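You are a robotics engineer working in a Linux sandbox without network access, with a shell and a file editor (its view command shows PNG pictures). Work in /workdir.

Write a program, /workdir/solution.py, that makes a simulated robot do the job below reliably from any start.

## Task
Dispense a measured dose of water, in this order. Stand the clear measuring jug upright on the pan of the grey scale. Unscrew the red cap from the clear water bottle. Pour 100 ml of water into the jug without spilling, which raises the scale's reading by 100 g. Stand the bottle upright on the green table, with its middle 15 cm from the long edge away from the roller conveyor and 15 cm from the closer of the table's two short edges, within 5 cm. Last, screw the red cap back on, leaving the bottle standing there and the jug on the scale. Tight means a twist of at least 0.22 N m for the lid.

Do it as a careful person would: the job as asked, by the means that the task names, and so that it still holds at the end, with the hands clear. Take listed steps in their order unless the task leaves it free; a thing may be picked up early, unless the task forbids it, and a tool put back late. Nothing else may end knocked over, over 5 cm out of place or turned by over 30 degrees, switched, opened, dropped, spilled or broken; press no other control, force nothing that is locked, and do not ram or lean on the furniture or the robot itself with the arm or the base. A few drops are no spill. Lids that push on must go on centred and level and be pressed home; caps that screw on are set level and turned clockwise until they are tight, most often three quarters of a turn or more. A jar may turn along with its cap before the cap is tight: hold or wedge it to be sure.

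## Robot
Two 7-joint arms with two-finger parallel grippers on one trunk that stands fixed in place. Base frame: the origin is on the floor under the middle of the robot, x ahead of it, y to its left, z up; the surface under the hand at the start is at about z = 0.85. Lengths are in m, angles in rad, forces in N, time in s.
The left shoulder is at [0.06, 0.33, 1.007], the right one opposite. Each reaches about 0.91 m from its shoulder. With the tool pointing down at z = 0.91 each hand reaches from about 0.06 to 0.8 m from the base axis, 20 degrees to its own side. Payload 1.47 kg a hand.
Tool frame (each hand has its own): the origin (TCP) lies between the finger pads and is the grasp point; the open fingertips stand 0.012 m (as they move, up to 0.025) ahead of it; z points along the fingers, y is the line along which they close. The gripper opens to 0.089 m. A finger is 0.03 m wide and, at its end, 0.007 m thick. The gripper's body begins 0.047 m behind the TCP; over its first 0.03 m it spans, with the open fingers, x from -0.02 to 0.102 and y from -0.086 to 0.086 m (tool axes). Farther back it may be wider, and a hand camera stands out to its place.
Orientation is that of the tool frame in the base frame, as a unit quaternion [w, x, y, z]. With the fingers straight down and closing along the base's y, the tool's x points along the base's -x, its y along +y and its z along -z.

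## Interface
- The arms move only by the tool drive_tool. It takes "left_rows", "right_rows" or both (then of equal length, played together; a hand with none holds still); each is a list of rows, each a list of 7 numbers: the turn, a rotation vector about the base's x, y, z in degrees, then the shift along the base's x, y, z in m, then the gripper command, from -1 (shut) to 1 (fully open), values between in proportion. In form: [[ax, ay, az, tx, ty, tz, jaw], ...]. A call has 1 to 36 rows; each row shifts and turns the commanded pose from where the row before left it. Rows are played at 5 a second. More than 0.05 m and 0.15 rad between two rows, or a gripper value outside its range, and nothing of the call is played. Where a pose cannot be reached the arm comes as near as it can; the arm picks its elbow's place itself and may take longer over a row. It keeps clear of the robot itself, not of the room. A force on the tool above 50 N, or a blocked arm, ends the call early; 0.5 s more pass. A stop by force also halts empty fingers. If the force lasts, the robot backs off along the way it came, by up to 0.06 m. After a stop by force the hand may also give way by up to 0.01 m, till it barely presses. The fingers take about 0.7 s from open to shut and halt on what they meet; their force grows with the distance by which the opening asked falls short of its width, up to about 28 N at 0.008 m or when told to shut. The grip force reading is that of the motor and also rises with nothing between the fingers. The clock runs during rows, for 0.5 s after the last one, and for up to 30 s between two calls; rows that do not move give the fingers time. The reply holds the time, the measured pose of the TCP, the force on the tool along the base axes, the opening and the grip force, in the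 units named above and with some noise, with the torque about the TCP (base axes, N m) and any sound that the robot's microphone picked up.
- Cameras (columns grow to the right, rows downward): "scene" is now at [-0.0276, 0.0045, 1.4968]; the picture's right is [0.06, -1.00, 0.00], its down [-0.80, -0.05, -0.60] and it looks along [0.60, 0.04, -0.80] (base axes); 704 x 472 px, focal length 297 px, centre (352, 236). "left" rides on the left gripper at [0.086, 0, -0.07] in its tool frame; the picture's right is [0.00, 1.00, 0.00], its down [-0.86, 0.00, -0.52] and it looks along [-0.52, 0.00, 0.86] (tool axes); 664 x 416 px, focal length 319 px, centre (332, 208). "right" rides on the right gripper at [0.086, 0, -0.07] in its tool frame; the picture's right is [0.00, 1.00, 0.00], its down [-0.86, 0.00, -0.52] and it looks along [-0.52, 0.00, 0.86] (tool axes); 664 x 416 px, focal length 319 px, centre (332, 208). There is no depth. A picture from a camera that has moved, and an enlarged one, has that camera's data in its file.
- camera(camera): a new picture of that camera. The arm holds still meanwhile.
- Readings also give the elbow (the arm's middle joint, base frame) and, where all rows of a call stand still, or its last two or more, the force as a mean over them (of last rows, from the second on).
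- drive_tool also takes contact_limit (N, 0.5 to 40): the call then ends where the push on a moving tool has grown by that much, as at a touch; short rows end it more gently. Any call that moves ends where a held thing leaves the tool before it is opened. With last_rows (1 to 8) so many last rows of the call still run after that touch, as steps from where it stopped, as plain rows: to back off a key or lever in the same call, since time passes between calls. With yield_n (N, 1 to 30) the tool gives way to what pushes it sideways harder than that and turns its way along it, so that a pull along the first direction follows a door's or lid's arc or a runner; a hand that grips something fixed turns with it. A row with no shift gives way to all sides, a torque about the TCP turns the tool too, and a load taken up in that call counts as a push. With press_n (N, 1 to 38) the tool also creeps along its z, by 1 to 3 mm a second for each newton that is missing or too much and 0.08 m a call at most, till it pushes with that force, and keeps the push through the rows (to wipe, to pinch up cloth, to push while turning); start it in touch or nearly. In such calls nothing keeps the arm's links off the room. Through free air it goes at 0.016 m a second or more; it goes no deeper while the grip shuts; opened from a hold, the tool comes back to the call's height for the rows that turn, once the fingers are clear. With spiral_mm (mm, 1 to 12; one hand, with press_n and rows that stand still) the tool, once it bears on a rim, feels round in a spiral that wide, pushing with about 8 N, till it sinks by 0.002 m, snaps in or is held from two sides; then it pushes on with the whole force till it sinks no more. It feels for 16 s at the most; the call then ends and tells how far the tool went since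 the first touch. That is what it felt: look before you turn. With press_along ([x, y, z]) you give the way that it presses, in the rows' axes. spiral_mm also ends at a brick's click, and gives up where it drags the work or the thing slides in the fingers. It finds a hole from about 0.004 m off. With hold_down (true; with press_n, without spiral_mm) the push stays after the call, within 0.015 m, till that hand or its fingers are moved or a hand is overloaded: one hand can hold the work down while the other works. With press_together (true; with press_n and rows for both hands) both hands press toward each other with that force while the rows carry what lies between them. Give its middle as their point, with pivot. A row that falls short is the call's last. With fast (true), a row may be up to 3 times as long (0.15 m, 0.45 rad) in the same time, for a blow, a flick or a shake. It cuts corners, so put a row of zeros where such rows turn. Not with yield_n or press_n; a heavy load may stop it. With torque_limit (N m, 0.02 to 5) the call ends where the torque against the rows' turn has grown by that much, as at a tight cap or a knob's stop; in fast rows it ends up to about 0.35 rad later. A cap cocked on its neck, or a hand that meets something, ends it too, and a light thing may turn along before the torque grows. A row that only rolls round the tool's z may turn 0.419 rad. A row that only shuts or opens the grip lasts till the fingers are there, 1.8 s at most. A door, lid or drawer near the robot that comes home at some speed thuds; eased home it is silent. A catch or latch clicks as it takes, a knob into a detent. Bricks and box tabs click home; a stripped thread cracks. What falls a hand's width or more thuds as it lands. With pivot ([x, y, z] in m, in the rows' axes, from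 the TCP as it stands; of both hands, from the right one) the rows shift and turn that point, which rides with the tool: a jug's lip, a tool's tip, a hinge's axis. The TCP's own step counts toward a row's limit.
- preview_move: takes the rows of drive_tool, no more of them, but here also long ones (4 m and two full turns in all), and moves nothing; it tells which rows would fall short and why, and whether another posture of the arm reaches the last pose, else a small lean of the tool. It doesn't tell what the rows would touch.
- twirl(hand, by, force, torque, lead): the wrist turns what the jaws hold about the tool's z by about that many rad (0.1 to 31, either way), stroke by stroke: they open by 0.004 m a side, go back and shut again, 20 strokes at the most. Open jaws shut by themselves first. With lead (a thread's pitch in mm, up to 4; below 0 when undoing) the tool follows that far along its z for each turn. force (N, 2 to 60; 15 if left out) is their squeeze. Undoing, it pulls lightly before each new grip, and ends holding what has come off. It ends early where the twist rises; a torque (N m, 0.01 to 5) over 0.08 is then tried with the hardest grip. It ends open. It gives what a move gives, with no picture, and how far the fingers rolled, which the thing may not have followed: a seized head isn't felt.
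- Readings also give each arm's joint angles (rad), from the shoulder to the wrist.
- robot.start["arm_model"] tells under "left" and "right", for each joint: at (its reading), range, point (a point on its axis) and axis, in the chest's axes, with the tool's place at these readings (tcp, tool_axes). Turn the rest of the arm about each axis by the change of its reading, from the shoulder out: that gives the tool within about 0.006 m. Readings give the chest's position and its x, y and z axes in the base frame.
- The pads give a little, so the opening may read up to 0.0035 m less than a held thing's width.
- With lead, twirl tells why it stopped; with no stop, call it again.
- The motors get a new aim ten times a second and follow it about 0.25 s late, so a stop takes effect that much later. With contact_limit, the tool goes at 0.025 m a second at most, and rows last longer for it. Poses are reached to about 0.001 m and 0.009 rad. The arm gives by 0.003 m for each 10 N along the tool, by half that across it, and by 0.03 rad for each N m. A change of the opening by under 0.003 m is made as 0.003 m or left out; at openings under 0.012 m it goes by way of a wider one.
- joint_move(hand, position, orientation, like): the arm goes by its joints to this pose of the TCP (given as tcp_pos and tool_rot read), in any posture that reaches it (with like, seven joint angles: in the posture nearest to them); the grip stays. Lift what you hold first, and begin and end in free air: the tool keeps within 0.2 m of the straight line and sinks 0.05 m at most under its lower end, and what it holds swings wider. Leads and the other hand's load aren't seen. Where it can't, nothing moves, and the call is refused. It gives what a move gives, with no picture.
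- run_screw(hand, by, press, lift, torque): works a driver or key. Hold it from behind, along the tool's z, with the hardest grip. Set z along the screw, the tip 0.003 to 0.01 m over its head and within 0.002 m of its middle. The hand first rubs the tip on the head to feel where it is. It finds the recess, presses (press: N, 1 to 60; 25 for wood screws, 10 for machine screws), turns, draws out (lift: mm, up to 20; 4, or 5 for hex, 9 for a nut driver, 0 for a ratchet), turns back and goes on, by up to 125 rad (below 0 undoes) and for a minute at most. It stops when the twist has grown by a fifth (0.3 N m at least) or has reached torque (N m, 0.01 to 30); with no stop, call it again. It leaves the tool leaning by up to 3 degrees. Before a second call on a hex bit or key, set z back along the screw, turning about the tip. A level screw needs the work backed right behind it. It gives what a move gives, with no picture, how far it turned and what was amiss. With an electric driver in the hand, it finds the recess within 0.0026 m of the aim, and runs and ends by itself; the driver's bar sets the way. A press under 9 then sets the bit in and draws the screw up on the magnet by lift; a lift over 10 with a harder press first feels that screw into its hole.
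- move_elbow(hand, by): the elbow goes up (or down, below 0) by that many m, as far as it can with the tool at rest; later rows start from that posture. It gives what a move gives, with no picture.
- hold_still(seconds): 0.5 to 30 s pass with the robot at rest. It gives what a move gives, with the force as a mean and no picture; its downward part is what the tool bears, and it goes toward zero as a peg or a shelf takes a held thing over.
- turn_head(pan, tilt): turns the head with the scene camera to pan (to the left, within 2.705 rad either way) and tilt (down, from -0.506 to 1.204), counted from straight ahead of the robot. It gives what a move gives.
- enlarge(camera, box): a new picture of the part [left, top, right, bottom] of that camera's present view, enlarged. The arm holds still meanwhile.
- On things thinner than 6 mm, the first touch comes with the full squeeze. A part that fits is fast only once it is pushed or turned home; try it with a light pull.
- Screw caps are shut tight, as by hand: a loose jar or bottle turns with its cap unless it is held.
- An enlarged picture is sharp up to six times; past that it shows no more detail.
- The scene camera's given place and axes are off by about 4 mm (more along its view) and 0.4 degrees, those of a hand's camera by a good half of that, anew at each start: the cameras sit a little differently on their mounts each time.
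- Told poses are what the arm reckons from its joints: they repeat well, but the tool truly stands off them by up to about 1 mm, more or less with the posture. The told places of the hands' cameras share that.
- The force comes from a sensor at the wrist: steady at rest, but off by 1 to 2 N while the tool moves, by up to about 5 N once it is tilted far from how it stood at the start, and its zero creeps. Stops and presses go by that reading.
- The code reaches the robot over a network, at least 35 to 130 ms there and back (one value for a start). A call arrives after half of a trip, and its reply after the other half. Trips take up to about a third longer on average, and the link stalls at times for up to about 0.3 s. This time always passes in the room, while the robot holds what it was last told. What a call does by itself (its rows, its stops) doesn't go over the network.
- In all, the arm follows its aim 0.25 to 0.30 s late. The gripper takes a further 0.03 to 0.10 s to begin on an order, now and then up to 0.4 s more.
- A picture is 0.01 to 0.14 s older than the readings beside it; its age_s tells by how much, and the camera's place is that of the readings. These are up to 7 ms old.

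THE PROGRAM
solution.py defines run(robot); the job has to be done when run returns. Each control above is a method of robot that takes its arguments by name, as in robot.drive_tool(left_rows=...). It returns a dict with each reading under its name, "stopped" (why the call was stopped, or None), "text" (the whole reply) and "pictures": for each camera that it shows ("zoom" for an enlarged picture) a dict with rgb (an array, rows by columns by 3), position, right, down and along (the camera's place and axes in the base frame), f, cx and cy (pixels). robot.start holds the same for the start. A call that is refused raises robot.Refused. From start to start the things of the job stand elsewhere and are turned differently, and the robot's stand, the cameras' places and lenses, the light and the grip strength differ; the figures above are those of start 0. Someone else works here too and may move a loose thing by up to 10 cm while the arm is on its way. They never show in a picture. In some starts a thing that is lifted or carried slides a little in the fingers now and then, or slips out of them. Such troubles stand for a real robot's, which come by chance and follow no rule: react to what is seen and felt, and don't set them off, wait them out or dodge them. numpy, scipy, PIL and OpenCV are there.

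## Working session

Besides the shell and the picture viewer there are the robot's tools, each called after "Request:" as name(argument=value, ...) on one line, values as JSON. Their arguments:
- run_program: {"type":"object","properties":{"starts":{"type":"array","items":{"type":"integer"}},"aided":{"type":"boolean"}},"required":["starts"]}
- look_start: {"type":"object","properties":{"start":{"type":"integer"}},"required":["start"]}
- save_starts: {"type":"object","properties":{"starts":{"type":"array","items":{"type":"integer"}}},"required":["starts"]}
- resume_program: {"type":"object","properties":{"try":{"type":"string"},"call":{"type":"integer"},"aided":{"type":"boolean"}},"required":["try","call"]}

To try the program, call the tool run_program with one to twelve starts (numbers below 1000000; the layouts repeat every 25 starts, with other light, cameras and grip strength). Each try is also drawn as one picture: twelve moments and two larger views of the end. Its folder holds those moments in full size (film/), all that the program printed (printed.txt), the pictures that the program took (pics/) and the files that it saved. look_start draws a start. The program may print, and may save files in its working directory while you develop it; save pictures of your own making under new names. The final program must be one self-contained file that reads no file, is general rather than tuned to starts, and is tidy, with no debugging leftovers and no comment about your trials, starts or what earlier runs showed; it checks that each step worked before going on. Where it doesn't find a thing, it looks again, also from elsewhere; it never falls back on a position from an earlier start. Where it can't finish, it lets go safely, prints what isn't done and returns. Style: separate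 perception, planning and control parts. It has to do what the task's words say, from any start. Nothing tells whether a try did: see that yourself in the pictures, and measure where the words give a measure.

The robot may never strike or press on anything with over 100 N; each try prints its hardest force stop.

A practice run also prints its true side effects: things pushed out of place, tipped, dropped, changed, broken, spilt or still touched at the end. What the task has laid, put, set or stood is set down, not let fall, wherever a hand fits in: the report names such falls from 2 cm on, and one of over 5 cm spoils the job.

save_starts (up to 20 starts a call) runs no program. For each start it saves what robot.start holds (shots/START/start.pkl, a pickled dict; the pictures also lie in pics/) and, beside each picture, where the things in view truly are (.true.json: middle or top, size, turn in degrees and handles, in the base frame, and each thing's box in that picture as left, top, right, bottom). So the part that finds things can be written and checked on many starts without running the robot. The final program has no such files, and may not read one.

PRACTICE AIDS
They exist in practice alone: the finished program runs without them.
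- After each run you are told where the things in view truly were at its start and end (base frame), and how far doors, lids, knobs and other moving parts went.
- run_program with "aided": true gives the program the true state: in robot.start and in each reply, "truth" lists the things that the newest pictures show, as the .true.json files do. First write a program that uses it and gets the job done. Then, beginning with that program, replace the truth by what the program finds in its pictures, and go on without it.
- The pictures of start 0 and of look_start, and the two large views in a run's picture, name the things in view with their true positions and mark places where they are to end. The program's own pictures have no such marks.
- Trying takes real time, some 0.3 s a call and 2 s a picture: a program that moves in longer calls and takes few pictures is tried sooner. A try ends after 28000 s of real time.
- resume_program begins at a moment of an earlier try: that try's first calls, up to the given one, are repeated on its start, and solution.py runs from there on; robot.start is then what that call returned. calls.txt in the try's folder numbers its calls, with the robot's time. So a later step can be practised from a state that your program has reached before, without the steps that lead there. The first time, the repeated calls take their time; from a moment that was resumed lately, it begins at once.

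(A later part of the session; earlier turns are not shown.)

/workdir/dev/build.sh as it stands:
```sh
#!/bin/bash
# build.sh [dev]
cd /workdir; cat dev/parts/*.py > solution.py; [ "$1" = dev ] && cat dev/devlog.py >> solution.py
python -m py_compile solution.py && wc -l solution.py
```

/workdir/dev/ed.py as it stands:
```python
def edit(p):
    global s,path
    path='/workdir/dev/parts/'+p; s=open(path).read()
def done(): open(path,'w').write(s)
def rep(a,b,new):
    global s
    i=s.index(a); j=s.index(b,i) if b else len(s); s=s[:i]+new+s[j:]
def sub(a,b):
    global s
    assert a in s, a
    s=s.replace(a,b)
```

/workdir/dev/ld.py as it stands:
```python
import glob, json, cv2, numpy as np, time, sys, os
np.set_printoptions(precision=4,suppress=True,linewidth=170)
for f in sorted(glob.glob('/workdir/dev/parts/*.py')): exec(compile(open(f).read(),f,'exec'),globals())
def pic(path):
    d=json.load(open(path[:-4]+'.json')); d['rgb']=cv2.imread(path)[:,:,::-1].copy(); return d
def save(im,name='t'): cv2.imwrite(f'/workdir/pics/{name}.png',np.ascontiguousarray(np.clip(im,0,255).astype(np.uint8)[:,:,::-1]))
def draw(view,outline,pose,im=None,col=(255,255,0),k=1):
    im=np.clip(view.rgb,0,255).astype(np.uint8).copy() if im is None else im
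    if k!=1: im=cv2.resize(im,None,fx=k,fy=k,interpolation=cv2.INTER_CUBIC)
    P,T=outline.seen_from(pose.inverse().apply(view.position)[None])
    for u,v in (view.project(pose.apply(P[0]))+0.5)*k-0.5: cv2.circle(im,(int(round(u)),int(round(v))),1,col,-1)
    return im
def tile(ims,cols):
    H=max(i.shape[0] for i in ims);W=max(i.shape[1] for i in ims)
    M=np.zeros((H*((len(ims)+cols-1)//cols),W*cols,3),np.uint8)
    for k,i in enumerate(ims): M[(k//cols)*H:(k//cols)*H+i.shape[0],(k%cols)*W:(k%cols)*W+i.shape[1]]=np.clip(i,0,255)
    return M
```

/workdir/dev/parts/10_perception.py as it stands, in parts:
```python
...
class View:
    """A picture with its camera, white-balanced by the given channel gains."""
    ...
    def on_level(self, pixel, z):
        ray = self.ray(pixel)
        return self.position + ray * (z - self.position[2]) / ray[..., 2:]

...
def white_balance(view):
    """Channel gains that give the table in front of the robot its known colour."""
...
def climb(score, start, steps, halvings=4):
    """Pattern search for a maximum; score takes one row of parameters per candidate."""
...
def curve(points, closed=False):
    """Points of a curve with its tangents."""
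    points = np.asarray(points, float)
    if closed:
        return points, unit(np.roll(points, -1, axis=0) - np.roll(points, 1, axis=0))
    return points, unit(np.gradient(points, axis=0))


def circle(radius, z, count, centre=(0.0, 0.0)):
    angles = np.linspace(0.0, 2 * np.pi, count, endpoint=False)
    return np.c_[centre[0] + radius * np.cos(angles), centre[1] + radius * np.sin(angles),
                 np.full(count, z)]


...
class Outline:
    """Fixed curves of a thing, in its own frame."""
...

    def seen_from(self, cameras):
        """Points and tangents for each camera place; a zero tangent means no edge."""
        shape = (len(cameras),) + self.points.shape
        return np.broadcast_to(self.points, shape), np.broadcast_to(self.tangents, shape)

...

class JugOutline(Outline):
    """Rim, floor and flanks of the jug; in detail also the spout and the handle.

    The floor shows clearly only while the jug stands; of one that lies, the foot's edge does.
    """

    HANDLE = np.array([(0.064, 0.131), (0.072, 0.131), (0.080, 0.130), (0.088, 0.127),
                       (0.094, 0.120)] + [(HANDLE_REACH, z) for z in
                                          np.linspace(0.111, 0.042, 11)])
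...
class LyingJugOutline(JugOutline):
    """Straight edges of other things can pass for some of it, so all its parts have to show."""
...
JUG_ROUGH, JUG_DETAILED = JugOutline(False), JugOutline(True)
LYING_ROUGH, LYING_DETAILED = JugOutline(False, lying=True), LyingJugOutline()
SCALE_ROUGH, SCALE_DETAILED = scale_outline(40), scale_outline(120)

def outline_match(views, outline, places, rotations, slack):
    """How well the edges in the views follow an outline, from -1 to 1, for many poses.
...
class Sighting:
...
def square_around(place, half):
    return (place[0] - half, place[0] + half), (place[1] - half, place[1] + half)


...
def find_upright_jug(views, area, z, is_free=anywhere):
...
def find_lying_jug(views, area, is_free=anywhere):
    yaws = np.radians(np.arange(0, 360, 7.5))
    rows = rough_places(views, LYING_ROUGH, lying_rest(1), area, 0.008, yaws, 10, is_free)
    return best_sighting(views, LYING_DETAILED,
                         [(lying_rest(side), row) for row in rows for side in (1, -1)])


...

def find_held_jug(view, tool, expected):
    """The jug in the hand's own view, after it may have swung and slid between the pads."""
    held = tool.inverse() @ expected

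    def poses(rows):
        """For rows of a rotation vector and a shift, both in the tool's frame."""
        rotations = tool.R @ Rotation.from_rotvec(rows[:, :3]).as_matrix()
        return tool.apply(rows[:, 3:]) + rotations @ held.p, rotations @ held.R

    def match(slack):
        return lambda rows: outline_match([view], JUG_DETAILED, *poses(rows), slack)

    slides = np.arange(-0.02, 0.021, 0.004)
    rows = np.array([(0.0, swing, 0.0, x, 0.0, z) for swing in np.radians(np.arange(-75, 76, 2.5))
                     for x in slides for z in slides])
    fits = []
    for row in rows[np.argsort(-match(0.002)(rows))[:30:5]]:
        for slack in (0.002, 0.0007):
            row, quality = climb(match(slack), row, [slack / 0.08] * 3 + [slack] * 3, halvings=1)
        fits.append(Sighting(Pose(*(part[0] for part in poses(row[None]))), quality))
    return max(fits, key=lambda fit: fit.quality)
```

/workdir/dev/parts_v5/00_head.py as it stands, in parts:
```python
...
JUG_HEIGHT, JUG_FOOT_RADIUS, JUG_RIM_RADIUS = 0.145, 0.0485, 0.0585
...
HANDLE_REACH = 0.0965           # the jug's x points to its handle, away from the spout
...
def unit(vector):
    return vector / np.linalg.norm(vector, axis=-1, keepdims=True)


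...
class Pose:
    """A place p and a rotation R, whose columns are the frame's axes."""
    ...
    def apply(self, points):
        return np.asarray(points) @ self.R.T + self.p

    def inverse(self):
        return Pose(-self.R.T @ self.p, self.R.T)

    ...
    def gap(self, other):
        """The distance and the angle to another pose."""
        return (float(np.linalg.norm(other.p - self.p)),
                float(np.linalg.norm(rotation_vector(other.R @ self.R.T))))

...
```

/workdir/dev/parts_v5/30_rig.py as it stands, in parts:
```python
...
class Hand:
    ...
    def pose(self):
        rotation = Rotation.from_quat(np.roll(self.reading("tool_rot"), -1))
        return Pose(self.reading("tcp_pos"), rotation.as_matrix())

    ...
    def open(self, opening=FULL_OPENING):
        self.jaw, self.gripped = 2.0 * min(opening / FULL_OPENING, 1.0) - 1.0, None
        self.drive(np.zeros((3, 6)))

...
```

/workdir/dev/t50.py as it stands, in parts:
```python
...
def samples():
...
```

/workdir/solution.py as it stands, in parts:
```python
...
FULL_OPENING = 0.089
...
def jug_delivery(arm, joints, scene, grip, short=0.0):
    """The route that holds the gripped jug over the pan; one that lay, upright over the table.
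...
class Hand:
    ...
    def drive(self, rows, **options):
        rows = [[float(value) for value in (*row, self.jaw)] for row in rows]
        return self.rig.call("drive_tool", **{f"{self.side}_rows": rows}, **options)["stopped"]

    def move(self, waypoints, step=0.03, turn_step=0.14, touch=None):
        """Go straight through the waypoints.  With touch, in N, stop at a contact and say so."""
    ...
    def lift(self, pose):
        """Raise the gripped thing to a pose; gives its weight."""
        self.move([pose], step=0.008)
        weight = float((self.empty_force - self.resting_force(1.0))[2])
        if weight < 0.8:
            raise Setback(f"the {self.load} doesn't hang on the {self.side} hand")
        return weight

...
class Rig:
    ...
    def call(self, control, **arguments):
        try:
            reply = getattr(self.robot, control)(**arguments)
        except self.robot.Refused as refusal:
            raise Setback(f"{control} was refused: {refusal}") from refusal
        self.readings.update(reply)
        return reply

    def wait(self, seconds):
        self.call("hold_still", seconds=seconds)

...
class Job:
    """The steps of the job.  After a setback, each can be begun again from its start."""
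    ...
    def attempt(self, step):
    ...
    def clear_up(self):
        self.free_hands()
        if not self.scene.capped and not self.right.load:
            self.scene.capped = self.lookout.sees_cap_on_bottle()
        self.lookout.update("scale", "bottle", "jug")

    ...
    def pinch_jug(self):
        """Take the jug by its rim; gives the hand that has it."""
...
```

```bash
cd /workdir; cat > dev/t51.py <<'E'
src=open('/workdir/dev/t50.py').read()
exec(src[:src.index('ims=[]')])
class Held(JugOutline):
    def __init__(self,lying=False): super().__init__(True,lying)
    support=LyingJugOutline.support
def fh(view, tool, expected, outline, n=6):
    held = tool.inverse() @ expected
    def poses(rows):
        rotations = tool.R @ Rotation.from_rotvec(rows[:, :3]).as_matrix()
        return tool.apply(rows[:, 3:]) + rotations @ held.p, rotations @ held.R
    def match(slack):
        return lambda rows: outline_match([view], outline, *poses(rows), slack)
    slides = np.arange(-0.02, 0.021, 0.004)
    fits=[]
    for sw in np.radians(np.arange(-75,76,10)):
        rows = np.array([(0.0, sw+d, 0.0, x, 0.0, z) for d in np.radians([-3.3,0,3.3]) for x in slides for z in slides])
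        row=rows[np.argmax(match(0.002)(rows))]
        fits.append(climb(match(0.002), row, [0.025] * 3 + [0.002] * 3, halvings=0))
    out=[]
    for row,_ in sorted(fits,key=lambda f:-f[1])[:n]:
        row,q=climb(match(0.0007), row, [0.012] * 3 + [0.001] * 3, halvings=1)
        out.append(Sighting(Pose(*(part[0] for part in poses(row[None]))), q))
    return sorted(out,key=lambda f:-f.quality)
O={'plain':JUG_DETAILED,'parts':Held()}
ims=[]
for name,v,tool,grip,t,w,last in samples():
    exp=tool@grip.inverse(); line=f"{name[-3:]} true {t['tilt']:2d}"
    if exp.tilt>1: continue
    for k,o in O.items():
        t0=time.time(); ss=fh(v,tool,exp,o); s=ss[0]
        other=[x.quality for x in ss if x.pose.gap(s.pose)[1]>0.17]
        line+=f" | {k} q={s.quality:.2f} 2nd {max(other,default=0):.2f} seen {np.degrees(s.pose.tilt):4.1f} {time.time()-t0:.1f}s"
    print(line)
    if last: ims.append(cv2.resize(draw(v,JUG_DETAILED,s.pose),None,fx=0.5,fy=0.5,interpolation=cv2.INTER_AREA))
save(tile(ims,4),'held')
E
python dev/t51.py
```

```text
400 true  1 | plain q=0.54 2nd 0.37 seen  1.5 1.1s | parts q=0.63 2nd 0.48 seen  1.5 1.1s
400 true  1 | plain q=0.52 2nd 0.38 seen  1.3 1.2s | parts q=0.61 2nd 0.45 seen  1.1 1.2s
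400 true  0 | plain q=0.50 2nd 0.45 seen  1.5 0.8s | parts q=0.59 2nd 0.53 seen  1.4 1.3s
400 true  0 | plain q=0.54 2nd 0.37 seen  1.3 0.9s | parts q=0.63 2nd 0.44 seen  1.3 1.0s
400 true  1 | plain q=0.54 2nd 0.39 seen  1.6 1.2s | parts q=0.64 2nd 0.46 seen  1.6 1.4s
402 true  1 | plain q=0.48 2nd 0.40 seen  1.1 1.3s | parts q=0.50 2nd 0.45 seen  1.9 0.9s
402 true  1 | plain q=0.46 2nd 0.36 seen  1.0 1.0s | parts q=0.51 2nd 0.42 seen  1.0 1.0s
402 true  1 | plain q=0.42 2nd 0.34 seen  0.8 0.9s | parts q=0.46 2nd 0.37 seen  0.9 1.0s
402 true  1 | plain q=0.39 2nd 0.34 seen  1.8 1.0s | parts q=0.48 2nd 0.41 seen  0.9 1.4s
404 true  1 | plain q=0.51 2nd 0.35 seen  1.1 1.2s | parts q=0.60 2nd 0.42 seen  1.0 1.1s
404 true  1 | plain q=0.51 2nd 0.35 seen  1.1 1.3s | parts q=0.61 2nd 0.43 seen  1.1 0.9s
404 true  1 | plain q=0.49 2nd 0.31 seen  1.6 0.7s | parts q=0.59 2nd 0.40 seen  1.3 0.6s
404 true  1 | plain q=0.49 2nd 0.35 seen  1.3 0.8s | parts q=0.60 2nd 0.40 seen  1.3 0.6s
407 true  4 | plain q=0.40 2nd 0.31 seen  4.2 0.7s | parts q=0.46 2nd 0.36 seen  4.2 0.6s
407 true  4 | plain q=0.40 2nd 0.33 seen  4.6 0.7s | parts q=0.46 2nd 0.44 seen  4.6 0.6s
407 true  4 | plain q=0.39 2nd 0.37 seen  5.2 0.7s | parts q=0.46 2nd 0.42 seen  6.3 0.6s
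407 true  4 | plain q=0.34 2nd 0.33 seen 26.8 0.7s | parts q=0.39 2nd 0.39 seen 15.0 0.7s
409 true  0 | plain q=0.54 2nd 0.49 seen  0.6 0.8s | parts q=0.60 2nd 0.55 seen  0.5 0.9s
409 true  1 | plain q=0.55 2nd 0.46 seen  0.7 0.8s | parts q=0.59 2nd 0.54 seen  0.2 0.8s
409 true  0 | plain q=0.55 2nd 0.50 seen  0.8 0.8s | parts q=0.61 2nd 0.60 seen  0.6 1.0s
409 true  0 | plain q=0.54 2nd 0.50 seen  0.8 0.8s | parts q=0.61 2nd 0.58 seen  0.8 0.8s
409 true  1 | plain q=0.55 2nd 0.52 seen  1.3 0.8s | parts q=0.62 2nd 0.60 seen  1.3 0.7s
428 true 48 | plain q=0.60 2nd 0.49 seen 45.9 0.9s | parts q=0.69 2nd 0.44 seen 47.1 0.9s
428 true 24 | plain q=0.61 2nd 0.46 seen 23.0 0.9s | parts q=0.69 2nd 0.51 seen 24.5 1.0s
428 true  1 | plain q=0.62 2nd 0.51 seen  0.4 0.8s | parts q=0.71 2nd 0.50 seen  1.3 0.9s
428 true  1 | plain q=0.57 2nd 0.40 seen  1.1 0.8s | parts q=0.66 2nd 0.44 seen  0.9 0.8s
428 true  1 | plain q=0.59 2nd 0.40 seen  1.2 0.7s | parts q=0.69 2nd 0.45 seen  1.0 0.6s
428 true  0 | plain q=0.56 2nd 0.36 seen  0.3 0.7s | parts q=0.66 2nd 0.46 seen  0.6 0.6s
428 true  1 | plain q=0.59 2nd 0.32 seen  1.7 0.8s | parts q=0.69 2nd 0.47 seen  1.2 0.7s
428 true  1 | plain q=0.59 2nd 0.43 seen  1.4 0.7s | parts q=0.69 2nd 0.50 seen  1.9 0.7s
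453 true 48 | plain q=0.47 2nd 0.42 seen 46.8 0.8s | parts q=0.52 2nd 0.48 seen 49.4 0.8s
453 true 25 | plain q=0.58 2nd 0.37 seen 23.5 0.9s | parts q=0.57 2nd 0.47 seen 23.9 0.9s
453 true  1 | plain q=0.47 2nd 0.42 seen  0.6 0.9s | parts q=0.69 2nd 0.53 seen  1.4 1.0s
453 true  1 | plain q=0.44 2nd 0.36 seen  0.8 1.0s | parts q=0.54 2nd 0.42 seen  1.0 1.4s
453 true  1 | plain q=0.43 2nd 0.37 seen  0.6 0.8s | parts q=0.49 2nd 0.45 seen  0.5 0.8s
453 true  1 | plain q=0.42 2nd 0.39 seen  0.6 0.9s | parts q=0.49 2nd 0.47 seen  0.5 0.7s
453 true  1 | plain q=0.43 2nd 0.35 seen  0.2 1.0s | parts q=0.51 2nd 0.41 seen  0.3 1.2s
478 true 48 | plain q=0.55 2nd 0.40 seen 46.3 1.1s | parts q=0.64 2nd 0.54 seen 46.2 0.9s
478 true 24 | plain q=0.58 2nd 0.32 seen 22.6 0.9s | parts q=0.67 2nd 0.53 seen 23.5 0.9s
478 true  0 | plain q=0.56 2nd 0.38 seen  0.6 0.8s | parts q=0.65 2nd 0.52 seen  0.3 0.8s
478 true  0 | plain q=0.49 2nd 0.31 seen  0.8 0.8s | parts q=0.58 2nd 0.39 seen  0.6 0.6s
478 true  0 | plain q=0.50 2nd 0.36 seen  0.8 0.7s | parts q=0.60 2nd 0.47 seen  0.7 0.7s
478 true  1 | plain q=0.48 2nd 0.40 seen  1.5 0.9s | parts q=0.58 2nd 0.39 seen  1.3 0.8s
478 true  0 | plain q=0.50 2nd 0.34 seen  0.6 0.9s | parts q=0.60 2nd 0.40 seen  1.2 1.0s
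040 true 35 | plain q=0.39 2nd 0.37 seen  1.1 1.1s | parts q=0.50 2nd 0.43 seen  2.0 0.8s
044 true 16 | plain q=0.42 2nd 0.36 seen 14.4 0.7s | parts q=0.50 2nd 0.38 seen 15.3 0.9s
```

View /workdir/pics/held.png

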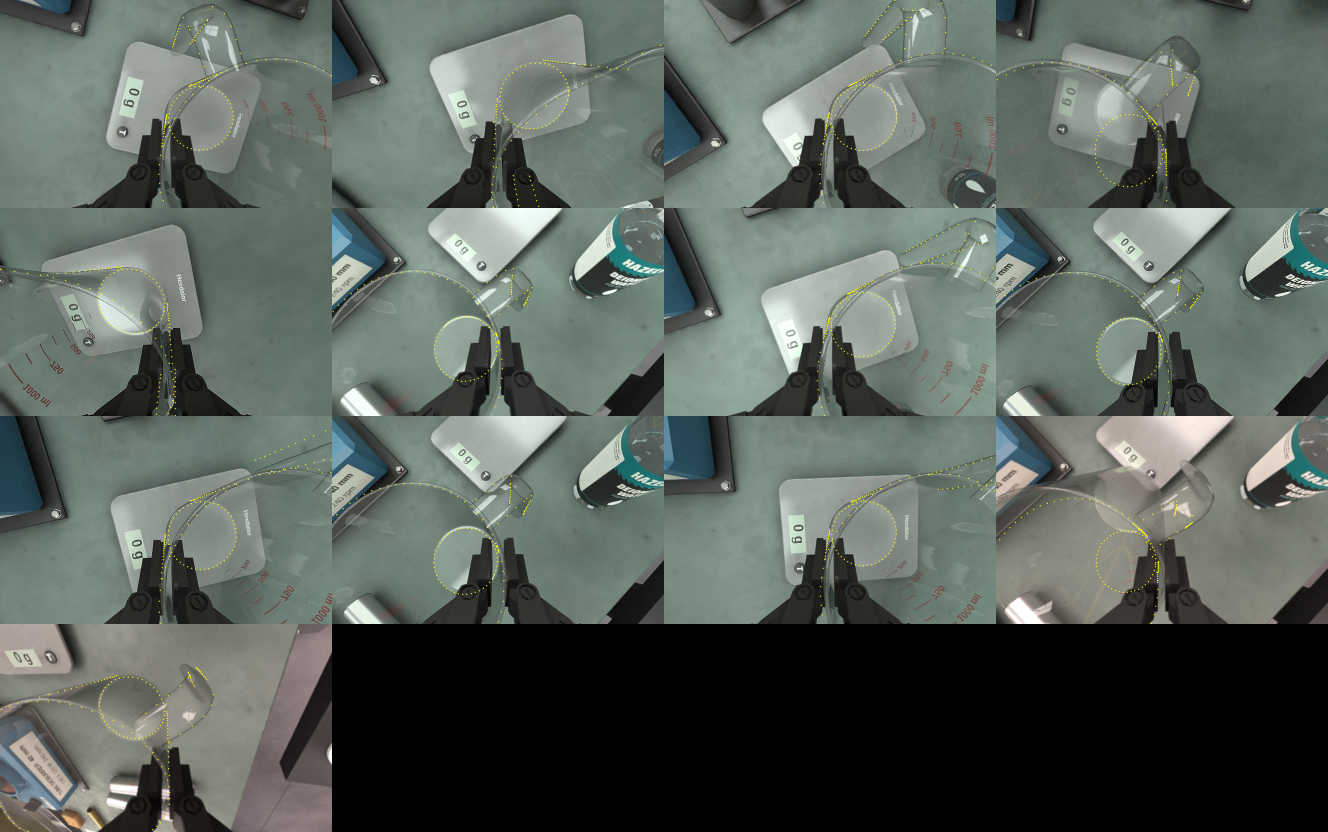

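```bash
cd /workdir; cat > dev/hook_data2.py <<'E'

import pickle
def _loosen(hand, extra):
    hand.jaw = 2.0 * (hand.width + extra) / FULL_OPENING - 1.0
    hand.drive(np.zeros((1, 6))); hand.jaw = -1.0; hand.drive(np.zeros((2, 6)))
def run(robot):
    job = Job(robot)
    job.attempt(job.survey)
    data = []
    seed = int(robot.start["left_tcp_pos"][0] * 1e4 + robot.start["pictures"]["scene"]["f"] * 10)
    try: hand = job.pinch_jug()
    except Setback:
        job.clear_up(); hand = job.pinch_jug()
    scene = job.scene
    grip = scene.jug.inverse() @ hand.pose
    route = jug_delivery(hand.arm, hand.joints, scene, grip)
    hand.lift(route.waypoints[1])
    when = seed % 5
    for k, pose in enumerate(route.waypoints[2:]):
        hand.move([pose], step=0.012, turn_step=0.08, touch=4.0)
        if k == when:
            _loosen(hand, -0.001 if seed % 2 else -0.002); print("loosened at", k, seed % 2)
        if k < when: continue
        job.rig.wait(0.5)
        z = job.rig.call("enlarge", camera="scene", box=[230, 150, 380, 290])
        r = job.rig.call("camera", camera=hand.side)
        t = [x for x in r["truth"] if "jug" in x["name"]]
        print(k, hand.width, round(np.degrees((hand.pose @ grip.inverse()).tilt)), t and t[0]["tilt"], end="; ")
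        data.append(dict(pic=r["pictures"][hand.side], head=z["pictures"]["zoom"], gains=hand.camera.gains, tool=(hand.pose.p, hand.pose.R), grip=(grip.p, grip.R), truth=t and t[0], width=hand.width, last=k == len(route.waypoints) - 3))
        pickle.dump(data, open("held.pkl", "wb"))
E
dev/build.sh dev; cat dev/hook_data2.py >> solution.py
```

```text
2301 solution.py
```

Request:
run_program(starts=[528,553,578,603], aided=true)

```text
start 528: the program ran to its end; ended at 75 s after 53 calls; force stops 0; side effects: jug is still touched; picture: runs/046_start528/film.png
truly, at the start (base frame, m): measuring jug middle [0.497, 0.177, 0.898], turned 137.0 degrees; kitchen scale pan top [0.65, 0.002, 0.868], turned 180.0 degrees; deionised water bottle middle [0.441, -0.013, 0.971], turned -136.0 degrees; deburring table top [0.45, 0.13, 0.85], turned 180.0 degrees; lid middle [0.441, -0.013, 1.085], turned -136.0 degrees
truly, at the end (base frame, m): measuring jug middle [0.507, 0.206, 0.97], turned -95.0 degrees; kitchen scale pan top [0.65, 0.002, 0.868], turned 180.0 degrees; deionised water bottle middle [0.441, -0.013, 0.971], turned -136.0 degrees; deburring table top [0.45, 0.13, 0.85], turned 180.0 degrees; lid middle [0.441, -0.013, 1.085], turned -136.0 degrees; kitchen scale tare button middle [0.595, 0.106, 0.869], slid to -0.0 (shut 0.0, open 0.002); silver tube sample middle [0.491, 0.398, 0.87], turned -83.0 degrees; kitchen scale middle [0.65, 0.02, 0.859], turned 180.0 degrees; silver tube sample middle [0.53, 0.493, 0.87], turned -92.0 degrees; abrasive disc middle [0.83, 0.315, 0.949], turned to 0.0 degrees (shut 0.0, open 360.0); deburrer switch middle [0.795, 0.44, 0.952], turned to 0.0 degrees (shut 0.0, open 60.0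)
truly, parts that move: kitchen scale tare button slides from 0 (shut) to 2 (open) mm: -0 at the start, -0 to -0 on the way, -0 at the end; abrasive disc turns from 0 (shut) to 360 (open) degrees: 0 at the start, 0 to 0 on the way, 0 at the end; deburrer switch turns from 0 (shut) to 60 (open) degrees: 0 at the start, 0 to 0 on the way, 0 at the end
loosened at 3 0
3 0.0085 47 47; 4 0.0085 36 36; 5 0.0085 24 24; 6 0.0085 12 12; 7 0.0085 0 1;

start 553: the program crashed; ended at 68 s after 39 calls; force stops 0; side effects: none; picture: runs/046_start553/film.png
truly, at the start (base frame, m): measuring jug middle [0.497, 0.176, 0.898], turned 137.0 degrees; kitchen scale pan top [0.65, 0.002, 0.868], turned 180.0 degrees; deionised water bottle middle [0.441, -0.013, 0.971], turned -136.0 degrees; deburring table top [0.45, 0.13, 0.85], turned 180.0 degrees; lid middle [0.441, -0.013, 1.085], turned -136.0 degrees
truly, at the end (base frame, m): measuring jug middle [0.43, 0.216, 0.922], turned -104.0 degrees; deionised water bottle middle [0.441, -0.013, 0.971], turned -136.0 degrees; deburring table top [0.45, 0.13, 0.85], turned 180.0 degrees; lid middle [0.441, -0.013, 1.085], turned -136.0 degrees; kitchen scale tare button middle [0.595, 0.106, 0.869], slid to -0.0 (shut 0.0, open 0.002); silver tube sample middle [0.491, 0.398, 0.87], turned -83.0 degrees; kitchen scale middle [0.65, 0.02, 0.859], turned 180.0 degrees; silver tube sample middle [0.53, 0.493, 0.87], turned -92.0 degrees; abrasive disc middle [0.83, 0.315, 0.949], turned to 0.0 degrees (shut 0.0, open 360.0)
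truly, parts that move: kitchen scale tare button slides from 0 (shut) to 2 (open) mm: -0 at the start, -0 to -0 on the way, -0 at the end; abrasive disc turns from 0 (shut) to 360 (open) degrees: 0 at the start, 0 to 0 on the way, 0 at the end
loosened at 4 1
4 0.0 35 0; Traceback (most recent call last):
  File "<frozen runpy>", line 203, in _run_module_as_main
  File "<frozen runpy>", line 88, in _run_code
  File "solution.py", line 2321, in run
    hand.move([pose], step=0.012, turn_step=0.08, touch=4.0)
    ~~~~~~~~~^^^^^^^^^^^^^^^^^^^^^^^^^^^^^^^^^^^^^^^^^^^^^^^
  File "solution.py", line 1533, in move
    self.check_load()
    ~~~~~~~~~~~~~~~^^
  File "solution.py", line 1514, in check_load
    raise Setback(f"the {self.side} hand doesn't hold the {lost}")
<run_path>.Setback: the left hand doesn't hold the jug

start 578: the program ran to its end; ended at 81 s after 54 calls; force stops 0; side effects: jug is still touched; picture: runs/046_start578/film.png
truly, at the start (base frame, m): measuring jug middle [0.497, 0.177, 0.898], turned 137.0 degrees; kitchen scale pan top [0.65, 0.002, 0.868], turned 180.0 degrees; deionised water bottle middle [0.441, -0.013, 0.971], turned -136.0 degrees; deburring table top [0.45, 0.13, 0.85], turned 180.0 degrees; lid middle [0.441, -0.013, 1.085], turned -136.0 degrees
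truly, at the end (base frame, m): measuring jug middle [0.529, 0.182, 0.953], turned -105.0 degrees; deionised water bottle middle [0.441, -0.013, 0.971], turned -136.0 degrees; deburring table top [0.45, 0.13, 0.85], turned 180.0 degrees; lid middle [0.441, -0.013, 1.085], turned -136.0 degrees; kitchen scale tare button middle [0.595, 0.106, 0.869], slid to -0.0 (shut 0.0, open 0.002); silver tube sample middle [0.491, 0.398, 0.87], turned -83.0 degrees; kitchen scale middle [0.65, 0.02, 0.859], turned 180.0 degrees; silver tube sample middle [0.53, 0.493, 0.87], turned -92.0 degrees; abrasive disc middle [0.83, 0.315, 0.949], turned to 0.0 degrees (shut 0.0, open 360.0); deburrer switch middle [0.795, 0.44, 0.952], turned to 0.0 degrees (shut 0.0, open 60.0)
truly, parts that move: kitchen scale tare button slides from 0 (shut) to 2 (open) mm: -0 at the start, -0 to -0 on the way, -0 at the end; abrasive disc turns from 0 (shut) to 360 (open) degrees: 0 at the start, 0 to 0 on the way, 0 at the end; deburrer switch turns from 0 (shut) to 60 (open) degrees: 0 at the start, 0 to 0 on the way, 0 at the end
loosened at 4 1
4 0.0048 47 24; 5 0.0048 36 16; 6 0.0048 24 11; 7 0.0048 12 16; 8 0.0048 0 25;

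start 603: the program ran to its end; ended at 78 s after 50 calls; force stops 0; side effects: jug is still touched; picture: runs/046_start603/film.png
truly, at the start (base frame, m): measuring jug middle [0.497, 0.176, 0.898], turned 137.0 degrees; kitchen scale pan top [0.65, 0.002, 0.868], turned 180.0 degrees; deionised water bottle middle [0.441, -0.013, 0.971], turned -136.0 degrees; deburring table top [0.45, 0.13, 0.85], turned 180.0 degrees; lid middle [0.441, -0.013, 1.085], turned -136.0 degrees; kitchen scale tare button middle [0.595, 0.106, 0.869], slid to -0.0 (shut 0.0, open 0.002); silver tube sample middle [0.491, 0.398, 0.87], turned -83.0 degrees
truly, at the end (base frame, m): measuring jug middle [0.499, 0.204, 0.962], turned -97.0 degrees; deionised water bottle middle [0.441, -0.013, 0.971], turned -136.0 degrees; deburring table top [0.45, 0.13, 0.85], turned 180.0 degrees; lid middle [0.441, -0.013, 1.085], turned -136.0 degrees; kitchen scale tare button middle [0.595, 0.106, 0.869], slid to -0.0 (shut 0.0, open 0.002); silver tube sample middle [0.491, 0.398, 0.87], turned -83.0 degrees; kitchen scale middle [0.65, 0.02, 0.859], turned 180.0 degrees; silver tube sample middle [0.53, 0.493, 0.87], turned -92.0 degrees; abrasive disc middle [0.83, 0.315, 0.949], turned to 0.0 degrees (shut 0.0, open 360.0); deburrer switch middle [0.795, 0.44, 0.952], turned to 0.0 degrees (shut 0.0, open 60.0)
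truly, parts that move: kitchen scale tare button slides from 0 (shut) to 2 (open) mm: -0 at the start, -0 to -0 on the way, -0 at the end; abrasive disc turns from 0 (shut) to 360 (open) degrees: 0 at the start, 0 to 0 on the way, 0 at the end; deburrer switch turns from 0 (shut) to 60 (open) degrees: 0 at the start, 0 to 0 on the way, 0 at the end
loosened at 4 0
4 0.0082 36 36; 5 0.0082 24 25; 6 0.0082 12 13; 7 0.0082 0 1;
```

```bash
cd /workdir; cat > dev/t52.py <<'E'
src=open('/workdir/dev/t50.py').read()
exec(src[:src.index('ims=[]')])
class Held(JugOutline):
    """end-on curves dropped"""
    def __init__(self,parts,lim,detailed=True):
        super().__init__(True); self.parts=parts; self.lim=lim
    def seen_from(self,cameras):
        p,t=super().seen_from(cameras)
        end_on=np.abs((unit(p-cameras[:,None])*t).sum(axis=2,keepdims=True))>self.lim
        return p,np.where(end_on,0.0,t)
    def support(self,a):
        if self.parts==0: return a.mean(axis=1)
        n=len(self.points); k=len(self.flank_heights)
        parts=np.split(a,[self.rim_count,n,n+2*k],axis=1)
        if self.parts==1: return np.mean([p.mean(axis=1) for p in parts],axis=0)
        if self.parts==2: return np.mean([p.mean(axis=1) for p in parts[:2]],axis=0)
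        return np.mean([np.sqrt(part.mean(axis=1).clip(0.01)) for part in parts[:2]], axis=0) ** 2
def fh(view, tool, expected, outline, n=5):
    held = tool.inverse() @ expected
    def poses(rows):
        rotations = tool.R @ Rotation.from_rotvec(rows[:, :3]).as_matrix()
        return tool.apply(rows[:, 3:]) + rotations @ held.p, rotations @ held.R
    def match(slack):
        return lambda rows: outline_match([view], outline, *poses(rows), slack)
    slides = np.arange(-0.02, 0.021, 0.004)
    fits=[]
    for sw in np.radians(np.arange(-70,71,10)):
        rows = np.array([(0.0, sw+d, 0.0, x, 0.0, z) for d in np.radians([-3.3,0,3.3]) for x in slides for z in slides])
        row=rows[np.argmax(match(0.002)(rows))]
        fits.append(climb(match(0.002), row, [0.025] * 3 + [0.002] * 3, halvings=0))
    out=[]
    for row,_ in sorted(fits,key=lambda f:-f[1])[:n]:
        row,q=climb(match(0.0007), row, [0.012] * 3 + [0.001] * 3, halvings=1)
        out.append(Sighting(Pose(*(part[0] for part in poses(row[None]))), q))
    return sorted(out,key=lambda f:-f.quality)
O={'all.9':Held(0,0.9),'4p.9':Held(1,0.9),'rimfloor':Held(2,0.95),'sqrt':Held(3,0.95)}
for name,v,tool,grip,t,w,last in samples():
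    exp=tool@grip.inverse(); line=f"{name[-3:]} true {t['tilt']:2d}"
    if exp.tilt>1 or name[-3:]=='553' or (name[-3:] in('400','404','409','402') and not last) or (name[-3:] in('428','453','478') and not last): continue
    for k,o in O.items():
        t0=time.time(); ss=fh(v,tool,exp,o); s=ss[0]
        other=[x.quality for x in ss if x.pose.gap(s.pose)[1]>0.17]
        line+=f" | {s.quality:.2f}/{max(other,default=0):.2f} {np.degrees(s.pose.tilt):4.1f}{'!' if abs(np.degrees(s.pose.tilt)-t['tilt'])>4 else ' '}"
    print(line)
E
python dev/t52.py
```

```text
400 true  1 | 0.31/0.29 56.2! | 0.34/0.26 58.8! | 0.44/0.32  2.4  | 0.41/0.32  2.0 
402 true  1 | 0.31/0.22  2.5  | 0.29/0.26  5.6! | 0.42/0.35  0.8  | 0.51/0.30 90.7!
404 true  1 | 0.30/0.25  1.7  | 0.30/0.29  1.3  | 0.38/0.29  0.6  | 0.35/0.32  1.8 
407 true  4 | 0.27/0.21  4.7  | 0.26/0.25 71.8! | 0.40/0.29  4.7  | 0.39/0.26  4.7 
407 true  4 | 0.27/0.21  5.3  | 0.26/0.24  5.3  | 0.37/0.22  5.7  | 0.36/0.24  5.0 
407 true  4 | 0.27/0.21  5.8  | 0.25/0.24 57.1! | 0.34/0.29  5.8  | 0.34/0.29  5.8 
407 true  4 | 0.21/0.20  6.6  | 0.22/0.20 62.4! | 0.28/0.23  3.6  | 0.28/0.23  3.6 
409 true  1 | 0.46/0.35  1.2  | 0.49/0.36  1.2  | 0.55/0.50  1.2  | 0.52/0.45  1.2 
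428 true  1 | 0.36/0.27  2.3  | 0.31/0.27  2.2  | 0.54/0.38  1.0  | 0.53/0.31  0.8 
428 true  1 | 0.41/0.24  1.9  | 0.42/0.28  1.9  | 0.47/0.32  0.5  | 0.47/0.26  1.8 
453 true  1 | 0.34/0.33 45.9! | 0.33/0.32 48.8! | 0.55/0.45  1.6  | 0.53/0.28  1.6 
453 true  1 | 0.27/0.25  0.6  | 0.30/0.29  1.0  | 0.41/0.30  0.8  | 0.38/0.30  0.7 
478 true  0 | 0.34/0.27  3.7  | 0.29/0.26  3.3  | 0.50/0.26  0.8  | 0.48/0.26  4.3!
478 true  0 | 0.33/0.26  0.6  | 0.33/0.30  0.9  | 0.42/0.29  0.4  | 0.39/0.29  1.1 
528 true 47 | 0.33/0.23 45.2  | 0.29/0.20 45.3  | 0.44/0.34 47.3  | 0.43/0.33 47.7 
528 true 36 | 0.28/0.25 35.4  | 0.27/0.27 35.8  | 0.45/0.30 34.7  | 0.45/0.29 35.1 
528 true 24 | 0.32/0.28 22.9  | 0.30/0.28 71.8! | 0.48/0.29 23.2  | 0.48/0.25 23.2 
528 true 12 | 0.29/0.23 13.3  | 0.29/0.28 62.1! | 0.48/0.31 11.9  | 0.48/0.30 11.9 
528 true  1 | 0.34/0.27  2.4  | 0.29/0.27  2.0  | 0.52/0.45  2.6  | 0.51/0.24  2.6 
578 true 24 | 0.33/0.32 23.2  | 0.34/0.26 91.4! | 0.52/0.31 23.8  | 0.52/0.30 23.7 
578 true 16 | 0.41/0.34 12.7  | 0.29/0.24 10.8! | 0.55/0.34 16.1  | 0.55/0.30 16.1 
578 true 11 | 0.39/0.30 11.5  | 0.33/0.25 10.4  | 0.63/0.43 11.9  | 0.63/0.31 11.9 
578 true 16 | 0.43/0.37 16.2  | 0.36/0.36 16.2  | 0.66/0.50 16.4  | 0.66/0.31 16.4 
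578 true 25 | 0.39/0.26 26.5  | 0.32/0.30 27.2  | 0.61/0.32 25.8  | 0.60/0.31 25.8 
603 true 36 | 0.32/0.27 36.0  | 0.26/0.25 35.9  | 0.52/0.36 36.0  | 0.53/0.35 35.9 
603 true 25 | 0.34/0.31 25.3  | 0.32/0.30 24.2  | 0.54/0.35 25.0  | 0.53/0.32 25.0 
603 true 13 | 0.35/0.28 13.2  | 0.33/0.31 12.9  | 0.56/0.37 13.2  | 0.56/0.36 13.2 
603 true  1 | 0.37/0.36  2.2  | 0.34/0.33  1.9  | 0.57/0.33  2.2  | 0.57/0.32  2.0 
040 true 35 | 0.30/0.24 35.4  | 0.29/0.24 35.8  | 0.36/0.28 34.0  | 0.35/0.28 34.5 
044 true 16 | 0.34/0.26 16.3  | 0.38/0.23 16.3  | 0.44/0.39 16.4  | 0.44/0.35 16.4 
```

```bash
cd /workdir; python - <<'E'
exec(open('dev/ed.py').read())
edit('10_perception.py')
rep('class JugOutline(Outline):','    def seen_from(self, cameras):\n        parts','''def jug_rim(count, with_spout):
    off_spout = np.linspace(-np.pi, np.pi, count, endpoint=False)
    spout = with_spout * 0.0135 * np.exp(-(np.abs(off_spout) / 0.33) ** 1.6)
    return curve(circle(JUG_RIM_RADIUS + spout, JUG_HEIGHT, count), closed=True)


def jug_floor(count):
    return curve(circle(0.0455, 0.006, count), closed=True)


class JugOutline(Outline):
    """Rim, floor and flanks of the jug; in detail also the spout and the handle.

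    The floor shows clearly only while the jug stands; of one that lies, the foot's edge does.
    """

    HANDLE = np.array([(0.064, 0.131), (0.072, 0.131), (0.080, 0.130), (0.088, 0.127),
                       (0.094, 0.120)] + [(HANDLE_REACH, z) for z in
                                          np.linspace(0.111, 0.042, 11)])
    HANDLE_WIDTH, HANDLE_THICKNESS = 0.022, 0.009

    def __init__(self, detailed, lying=False):
        count = self.rim_count = 72 if detailed else 24
        foot = curve(circle(0.0495, 0.0, count // 3), closed=True)
        super().__init__([jug_rim(count, detailed), foot if lying else jug_floor(count * 2 // 3)])
        self.flank_heights = np.linspace(0.012, 0.13, count // 4)
        self.handle = curve(np.insert(self.HANDLE, 1, 0.0, axis=1)) if detailed else None

''')
sub('''SCALE_ROUGH, SCALE_DETAILED =''','''JUG_END_ON = Outline([jug_rim(72, with_spout=True), jug_floor(72)])
SCALE_ROUGH, SCALE_DETAILED =''')
rep('def find_held_jug(',None,'''def find_held_jug(view, tool, expected):
    """The jug in its own hand's view, after it may have swung and slid between the pads."""
    held = tool.inverse() @ expected

    def poses(rows):
        """For rows of a rotation vector and a shift, both in the tool's frame."""
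        rotations = tool.R @ Rotation.from_rotvec(rows[:, :3]).as_matrix()
        return tool.apply(rows[:, 3:]) + rotations @ held.p, rotations @ held.R

    def match(rows, slack=0.002):
        return outline_match([view], JUG_END_ON, *poses(rows), slack)

    slides = np.arange(-0.02, 0.021, 0.004)
    fits = []
    for swings in np.radians(np.linspace(-74, 74, 45)).reshape(-1, 3):
        rows = np.array(list(itertools.product([0.0], swings, [0.0], slides, [0.0], slides)))
        fits.append(climb(match, rows[np.argmax(match(rows))], [0.025] * 3 + [0.002] * 3, 0))
    fits = [climb(functools.partial(match, slack=0.0007), row, [0.012] * 3 + [0.001] * 3, 1)
            for row, _ in sorted(fits, key=lambda fit: -fit[1])[:5]]
    row, quality = max(fits, key=lambda fit: fit[1])
    places, rotations = poses(row[None])
    return Sighting(Pose(places[0], rotations[0]), quality)
''')
done()
E
python dev/t50.py | cut -c1-110 | awk '{print}' | grep -v "045_start40[0249]  "
```

```text
045_start400 L w0.0072 q=0.44 tilt exp 0 seen 2.5 true 1 turn 4 err [1. 3. 6.] 0.6s
045_start402 L w0.0058 q=0.41 tilt exp 0 seen 0.7 true 1 turn 3 err [2. 0. 6.] 0.6s
045_start404 L w0.0073 q=0.37 tilt exp 0 seen 0.7 true 1 turn 3 err [2. 0. 8.] 0.6s
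045_start407   w0.0068 q=0.39 tilt exp 0 seen 4.7 true 4 turn 5 err [ 1. -1.  2.] 0.6s
045_start407   w0.0068 q=0.38 tilt exp 0 seen 5.6 true 4 turn 6 err [ 1. -3.  7.] 0.6s
045_start407   w0.0068 q=0.34 tilt exp 0 seen 5.8 true 4 turn 6 err [1. 1. 2.] 0.6s
045_start407 L w0.0068 q=0.27 tilt exp 0 seen 3.8 true 4 turn 4 err [-0.  1. -1.] 0.6s
045_start409 L w0.0060 q=0.55 tilt exp 0 seen 1.0 true 1 turn 1 err [ 1. -2. -1.] 0.7s
045_start428   w0.0079 q=0.33 tilt exp 68 seen 49.9 true 69 turn 20 err [  8.  -7. -27.] 0.6s
045_start428   w0.0079 q=0.50 tilt exp 47 seen 47.1 true 48 turn 6 err [ 2. -1. -3.] 0.6s
045_start428   w0.0079 q=0.52 tilt exp 24 seen 23.8 true 24 turn 2 err [ 6. -1. -3.] 0.7s
045_start428 L w0.0079 q=0.53 tilt exp 0 seen 0.6 true 1 turn 1 err [3. 1. 4.] 0.6s
045_start428   w0.0072 q=0.48 tilt exp 0 seen 1.5 true 1 turn 6 err [ 4.  1. -2.] 0.4s
045_start428   w0.0072 q=0.48 tilt exp 0 seen 1.2 true 1 turn 2 err [ 3.  1. -2.] 0.4s
045_start428   w0.0072 q=0.48 tilt exp 0 seen 1.3 true 0 turn 2 err [ 3.  1. -1.] 0.4s
045_start428   w0.0072 q=0.50 tilt exp 0 seen 1.7 true 1 turn 2 err [ 3.  1. -2.] 0.5s
045_start428 L w0.0072 q=0.47 tilt exp 0 seen 0.5 true 1 turn 1 err [4. 2. 5.] 0.4s
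045_start453   w0.0084 q=0.34 tilt exp 68 seen 68.5 true 69 turn 0 err [10.  5. -8.] 0.6s
045_start453   w0.0084 q=0.49 tilt exp 47 seen 46.5 true 48 turn 3 err [-2. -3.  5.] 0.4s
045_start453   w0.0084 q=0.53 tilt exp 24 seen 23.9 true 25 turn 6 err [-2. -1.  7.] 0.5s
045_start453 L w0.0084 q=0.54 tilt exp 0 seen 1.5 true 1 turn 2 err [-3.  0.  9.] 0.5s
045_start453   w0.0063 q=0.43 tilt exp 0 seen 1.1 true 1 turn 1 err [ 3.  0. 16.] 0.6s
045_start453   w0.0063 q=0.41 tilt exp 0 seen 1.2 true 1 turn 2 err [ 3.  1. 17.] 0.5s
045_start453   w0.0063 q=0.38 tilt exp 0 seen 0.3 true 1 turn 3 err [ 2.  2. 15.] 0.6s
045_start453 L w0.0063 q=0.40 tilt exp 0 seen 0.9 true 1 turn 1 err [ 3.  2. 16.] 0.6s
045_start478   w0.0096 q=0.32 tilt exp 69 seen 53.0 true 69 turn 18 err [ 13.   2. -27.] 0.5s
045_start478   w0.0096 q=0.47 tilt exp 47 seen 48.5 true 48 turn 1 err [ 10.   8. -12.] 0.5s
045_start478   w0.0096 q=0.49 tilt exp 24 seen 24.3 true 24 turn 2 err [ 2.  2. -5.] 0.5s
045_start478 L w0.0096 q=0.50 tilt exp 0 seen 0.8 true 0 turn 1 err [-1.  2. -2.] 0.7s
045_start478   w0.0065 q=0.45 tilt exp 0 seen 0.9 true 0 turn 3 err [2. 2. 8.] 0.5s
045_start478   w0.0065 q=0.40 tilt exp 0 seen 1.1 true 0 turn 1 err [-1.  2. -1.] 0.5s
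045_start478   w0.0065 q=0.41 tilt exp 0 seen 1.7 true 1 turn 4 err [ 2. -0. -7.] 0.5s
045_start478 L w0.0065 q=0.42 tilt exp 0 seen 1.6 true 0 turn 2 err [ 1.  7. 13.] 0.6s
046_start528   w0.0085 q=0.44 tilt exp 47 seen 47.7 true 47 turn 1 err [ 9.  4. -8.] 0.5s
046_start528   w0.0085 q=0.45 tilt exp 36 seen 35.3 true 36 turn 5 err [ 4.  2. -5.] 0.4s
046_start528   w0.0085 q=0.47 tilt exp 24 seen 22.7 true 24 turn 6 err [ 2. -1.  0.] 0.5s
046_start528   w0.0085 q=0.48 tilt exp 12 seen 12.1 true 12 turn 2 err [ 1. -1.  0.] 0.4s
046_start528 L w0.0085 q=0.51 tilt exp 0 seen 2.5 true 1 turn 3 err [ 3. -0. -5.] 0.8s
046_start553   w0.0000 q=0.22 tilt exp 35 seen 61.1 true 0 turn 26 err [ 36. -28.  62.] 0.7s
046_start578   w0.0048 q=0.51 tilt exp 47 seen 23.4 true 24 turn 25 err [ 1. -2.  1.] 0.5s
046_start578   w0.0048 q=0.55 tilt exp 36 seen 16.0 true 16 turn 25 err [ 2. -1. -1.] 0.5s
046_start578   w0.0048 q=0.66 tilt exp 24 seen 11.9 true 11 turn 26 err [ 2. -1. -2.] 0.6s
046_start578   w0.0048 q=0.66 tilt exp 12 seen 15.9 true 16 turn 25 err [ 3. -0. -1.] 0.6s
046_start578 L w0.0048 q=0.59 tilt exp 0 seen 25.4 true 25 turn 26 err [ 4. -1. -0.] 0.6s
046_start603   w0.0082 q=0.52 tilt exp 36 seen 36.0 true 36 turn 2 err [ 5. -2. -5.] 0.5s
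046_start603   w0.0082 q=0.54 tilt exp 24 seen 24.9 true 25 turn 4 err [ 5. -3. -2.] 0.5s
046_start603   w0.0082 q=0.56 tilt exp 12 seen 13.2 true 13 turn 3 err [ 4. -2. -3.] 0.5s
046_start603 L w0.0082 q=0.57 tilt exp 0 seen 1.9 true 1 turn 4 err [ 4. -2. -1.] 0.7s
040 L w0.0000 q=0.35 tilt exp 1 seen 34.1 true 35 turn 35 err [ 1.  2. 12.] 0.6s
044 L w0.0000 q=0.44 tilt exp 48 seen 16.4 true 16 turn 36 err [ 0. -1.  4.] 0.6s
```

```bash
cd /workdir; cat > dev/t53.py <<'E'
exec(open('/workdir/dev/ld.py').read())
D='/workdir/runs/038_start503/pics/'
g=white_balance(View(pic(D+'000_scene.png')))
V=lambda n: View(pic(D+n+'.png'),g)
for n in ('065_zoom','068_zoom','164_zoom'):
  for z in (0.85,0.868):
    s=find_upright_jug([V(n)],square_around((0.54,0.18),0.06),z); print(n,z,s.pose.p,np.degrees(s.pose.yaw),s.quality)
  s=find_lying_jug([V(n)],square_around((0.54,0.18),0.06)); print(n,'lying',s.pose.p,s.pose.R[:,2],s.quality)
ims=[]
for n in ('066_zoom','067_zoom','068_zoom','164_zoom'):
    ims.append(cv2.resize(V(n).rgb,None,fx=0.6,fy=0.6,interpolation=cv2.INTER_AREA))
save(tile(ims,4),'t')
E
python dev/t53.py; sed -n 128,141p runs/038_start503/calls.txt | tr '\n' ';'
```

```text
065_zoom 0.85 [0.553  0.1851 0.85  ] -11.928380275608692 0.2882046699523926
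065_zoom 0.868 [0.5316 0.1772 0.868 ] -7.774436260910236 0.2802448570728302
065_zoom lying [0.525  0.1448 0.8985] [0.8594 0.5067 0.0688] 0.3005484640598297
068_zoom 0.85 [0.528  0.1796 0.85  ] 62.800985643852904 0.12591348588466644
068_zoom 0.868 [0.5105 0.1723 0.868 ] 62.944225092635634 0.12240435928106308
068_zoom lying [0.5152 0.1614 0.8985] [0.8902 0.4503 0.0688] 0.07159387320280075
164_zoom 0.85 [0.5515 0.1853 0.85  ] -10.734718202419444 0.12110735476016998
164_zoom 0.868 [0.5313 0.1769 0.868 ] -8.108661641403065 0.11622723191976547
164_zoom lying [0.5221 0.1575 0.8985] [0.8712 0.4861 0.0688] 0.07726141810417175
128 212.1 s drive_tool;129 213.2 s drive_tool;130 214.4 s joint_move;131 215.5 s hold_still;132 216.6 s drive_tool;133 218.1 s drive_tool;134 221.7 s drive_tool;135 225.5 s joint_move;136 226.6 s hold_still;137 226.7 s enlarge;138 227.2 s enlarge;139 227.4 s enlarge;140 231.3 s drive_tool;141 232.5 s drive_tool;
```

```bash
cd /workdir; cat > dev/t53.py <<'E'
exec(open('/workdir/dev/ld.py').read())
D='/workdir/runs/038_start503/pics/'
g=white_balance(View(pic(D+'000_scene.png')))
V=lambda n: View(pic(D+n+'.png'),g)
ims=[]
for n in ('068_zoom','164_zoom'):
    v=V(n); c=v.on_level(np.array(v.size)/2,0.9); print(c)
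    for f,o in ((lambda:find_upright_jug([v],square_around(c,0.05),0.85),JUG_DETAILED),(lambda:find_upright_jug([v],square_around(c,0.05),0.868),JUG_DETAILED),(lambda:find_lying_jug([v],square_around(c,0.05)),LYING_DETAILED)):
        s=f(); print(n,s.pose.p,s.pose.R[:,2],s.quality); ims.append(cv2.resize(draw(v,o,s.pose),None,fx=0.6,fy=0.6,interpolation=cv2.INTER_AREA))
save(tile(ims,3),'t')
E
python dev/t53.py
```

```text
[0.4916 0.436  0.9   ]
068_zoom [0.4594 0.426  0.85  ] [0. 0. 1.] 0.15246494114398956
068_zoom [0.4402 0.4132 0.868 ] [0. 0. 1.] 0.17530874907970428
068_zoom [0.5595 0.4345 0.8985] [-0.9928 -0.0984  0.0688] 0.4324413537979126
[0.4916 0.4316 0.9   ]
164_zoom [0.4615 0.4281 0.85  ] [0. 0. 1.] 0.1575542688369751
164_zoom [0.4404 0.4135 0.868 ] [0. 0. 1.] 0.1748262494802475
164_zoom [0.5596 0.4342 0.8985] [-0.9928 -0.0977  0.0688] 0.4325692057609558
```

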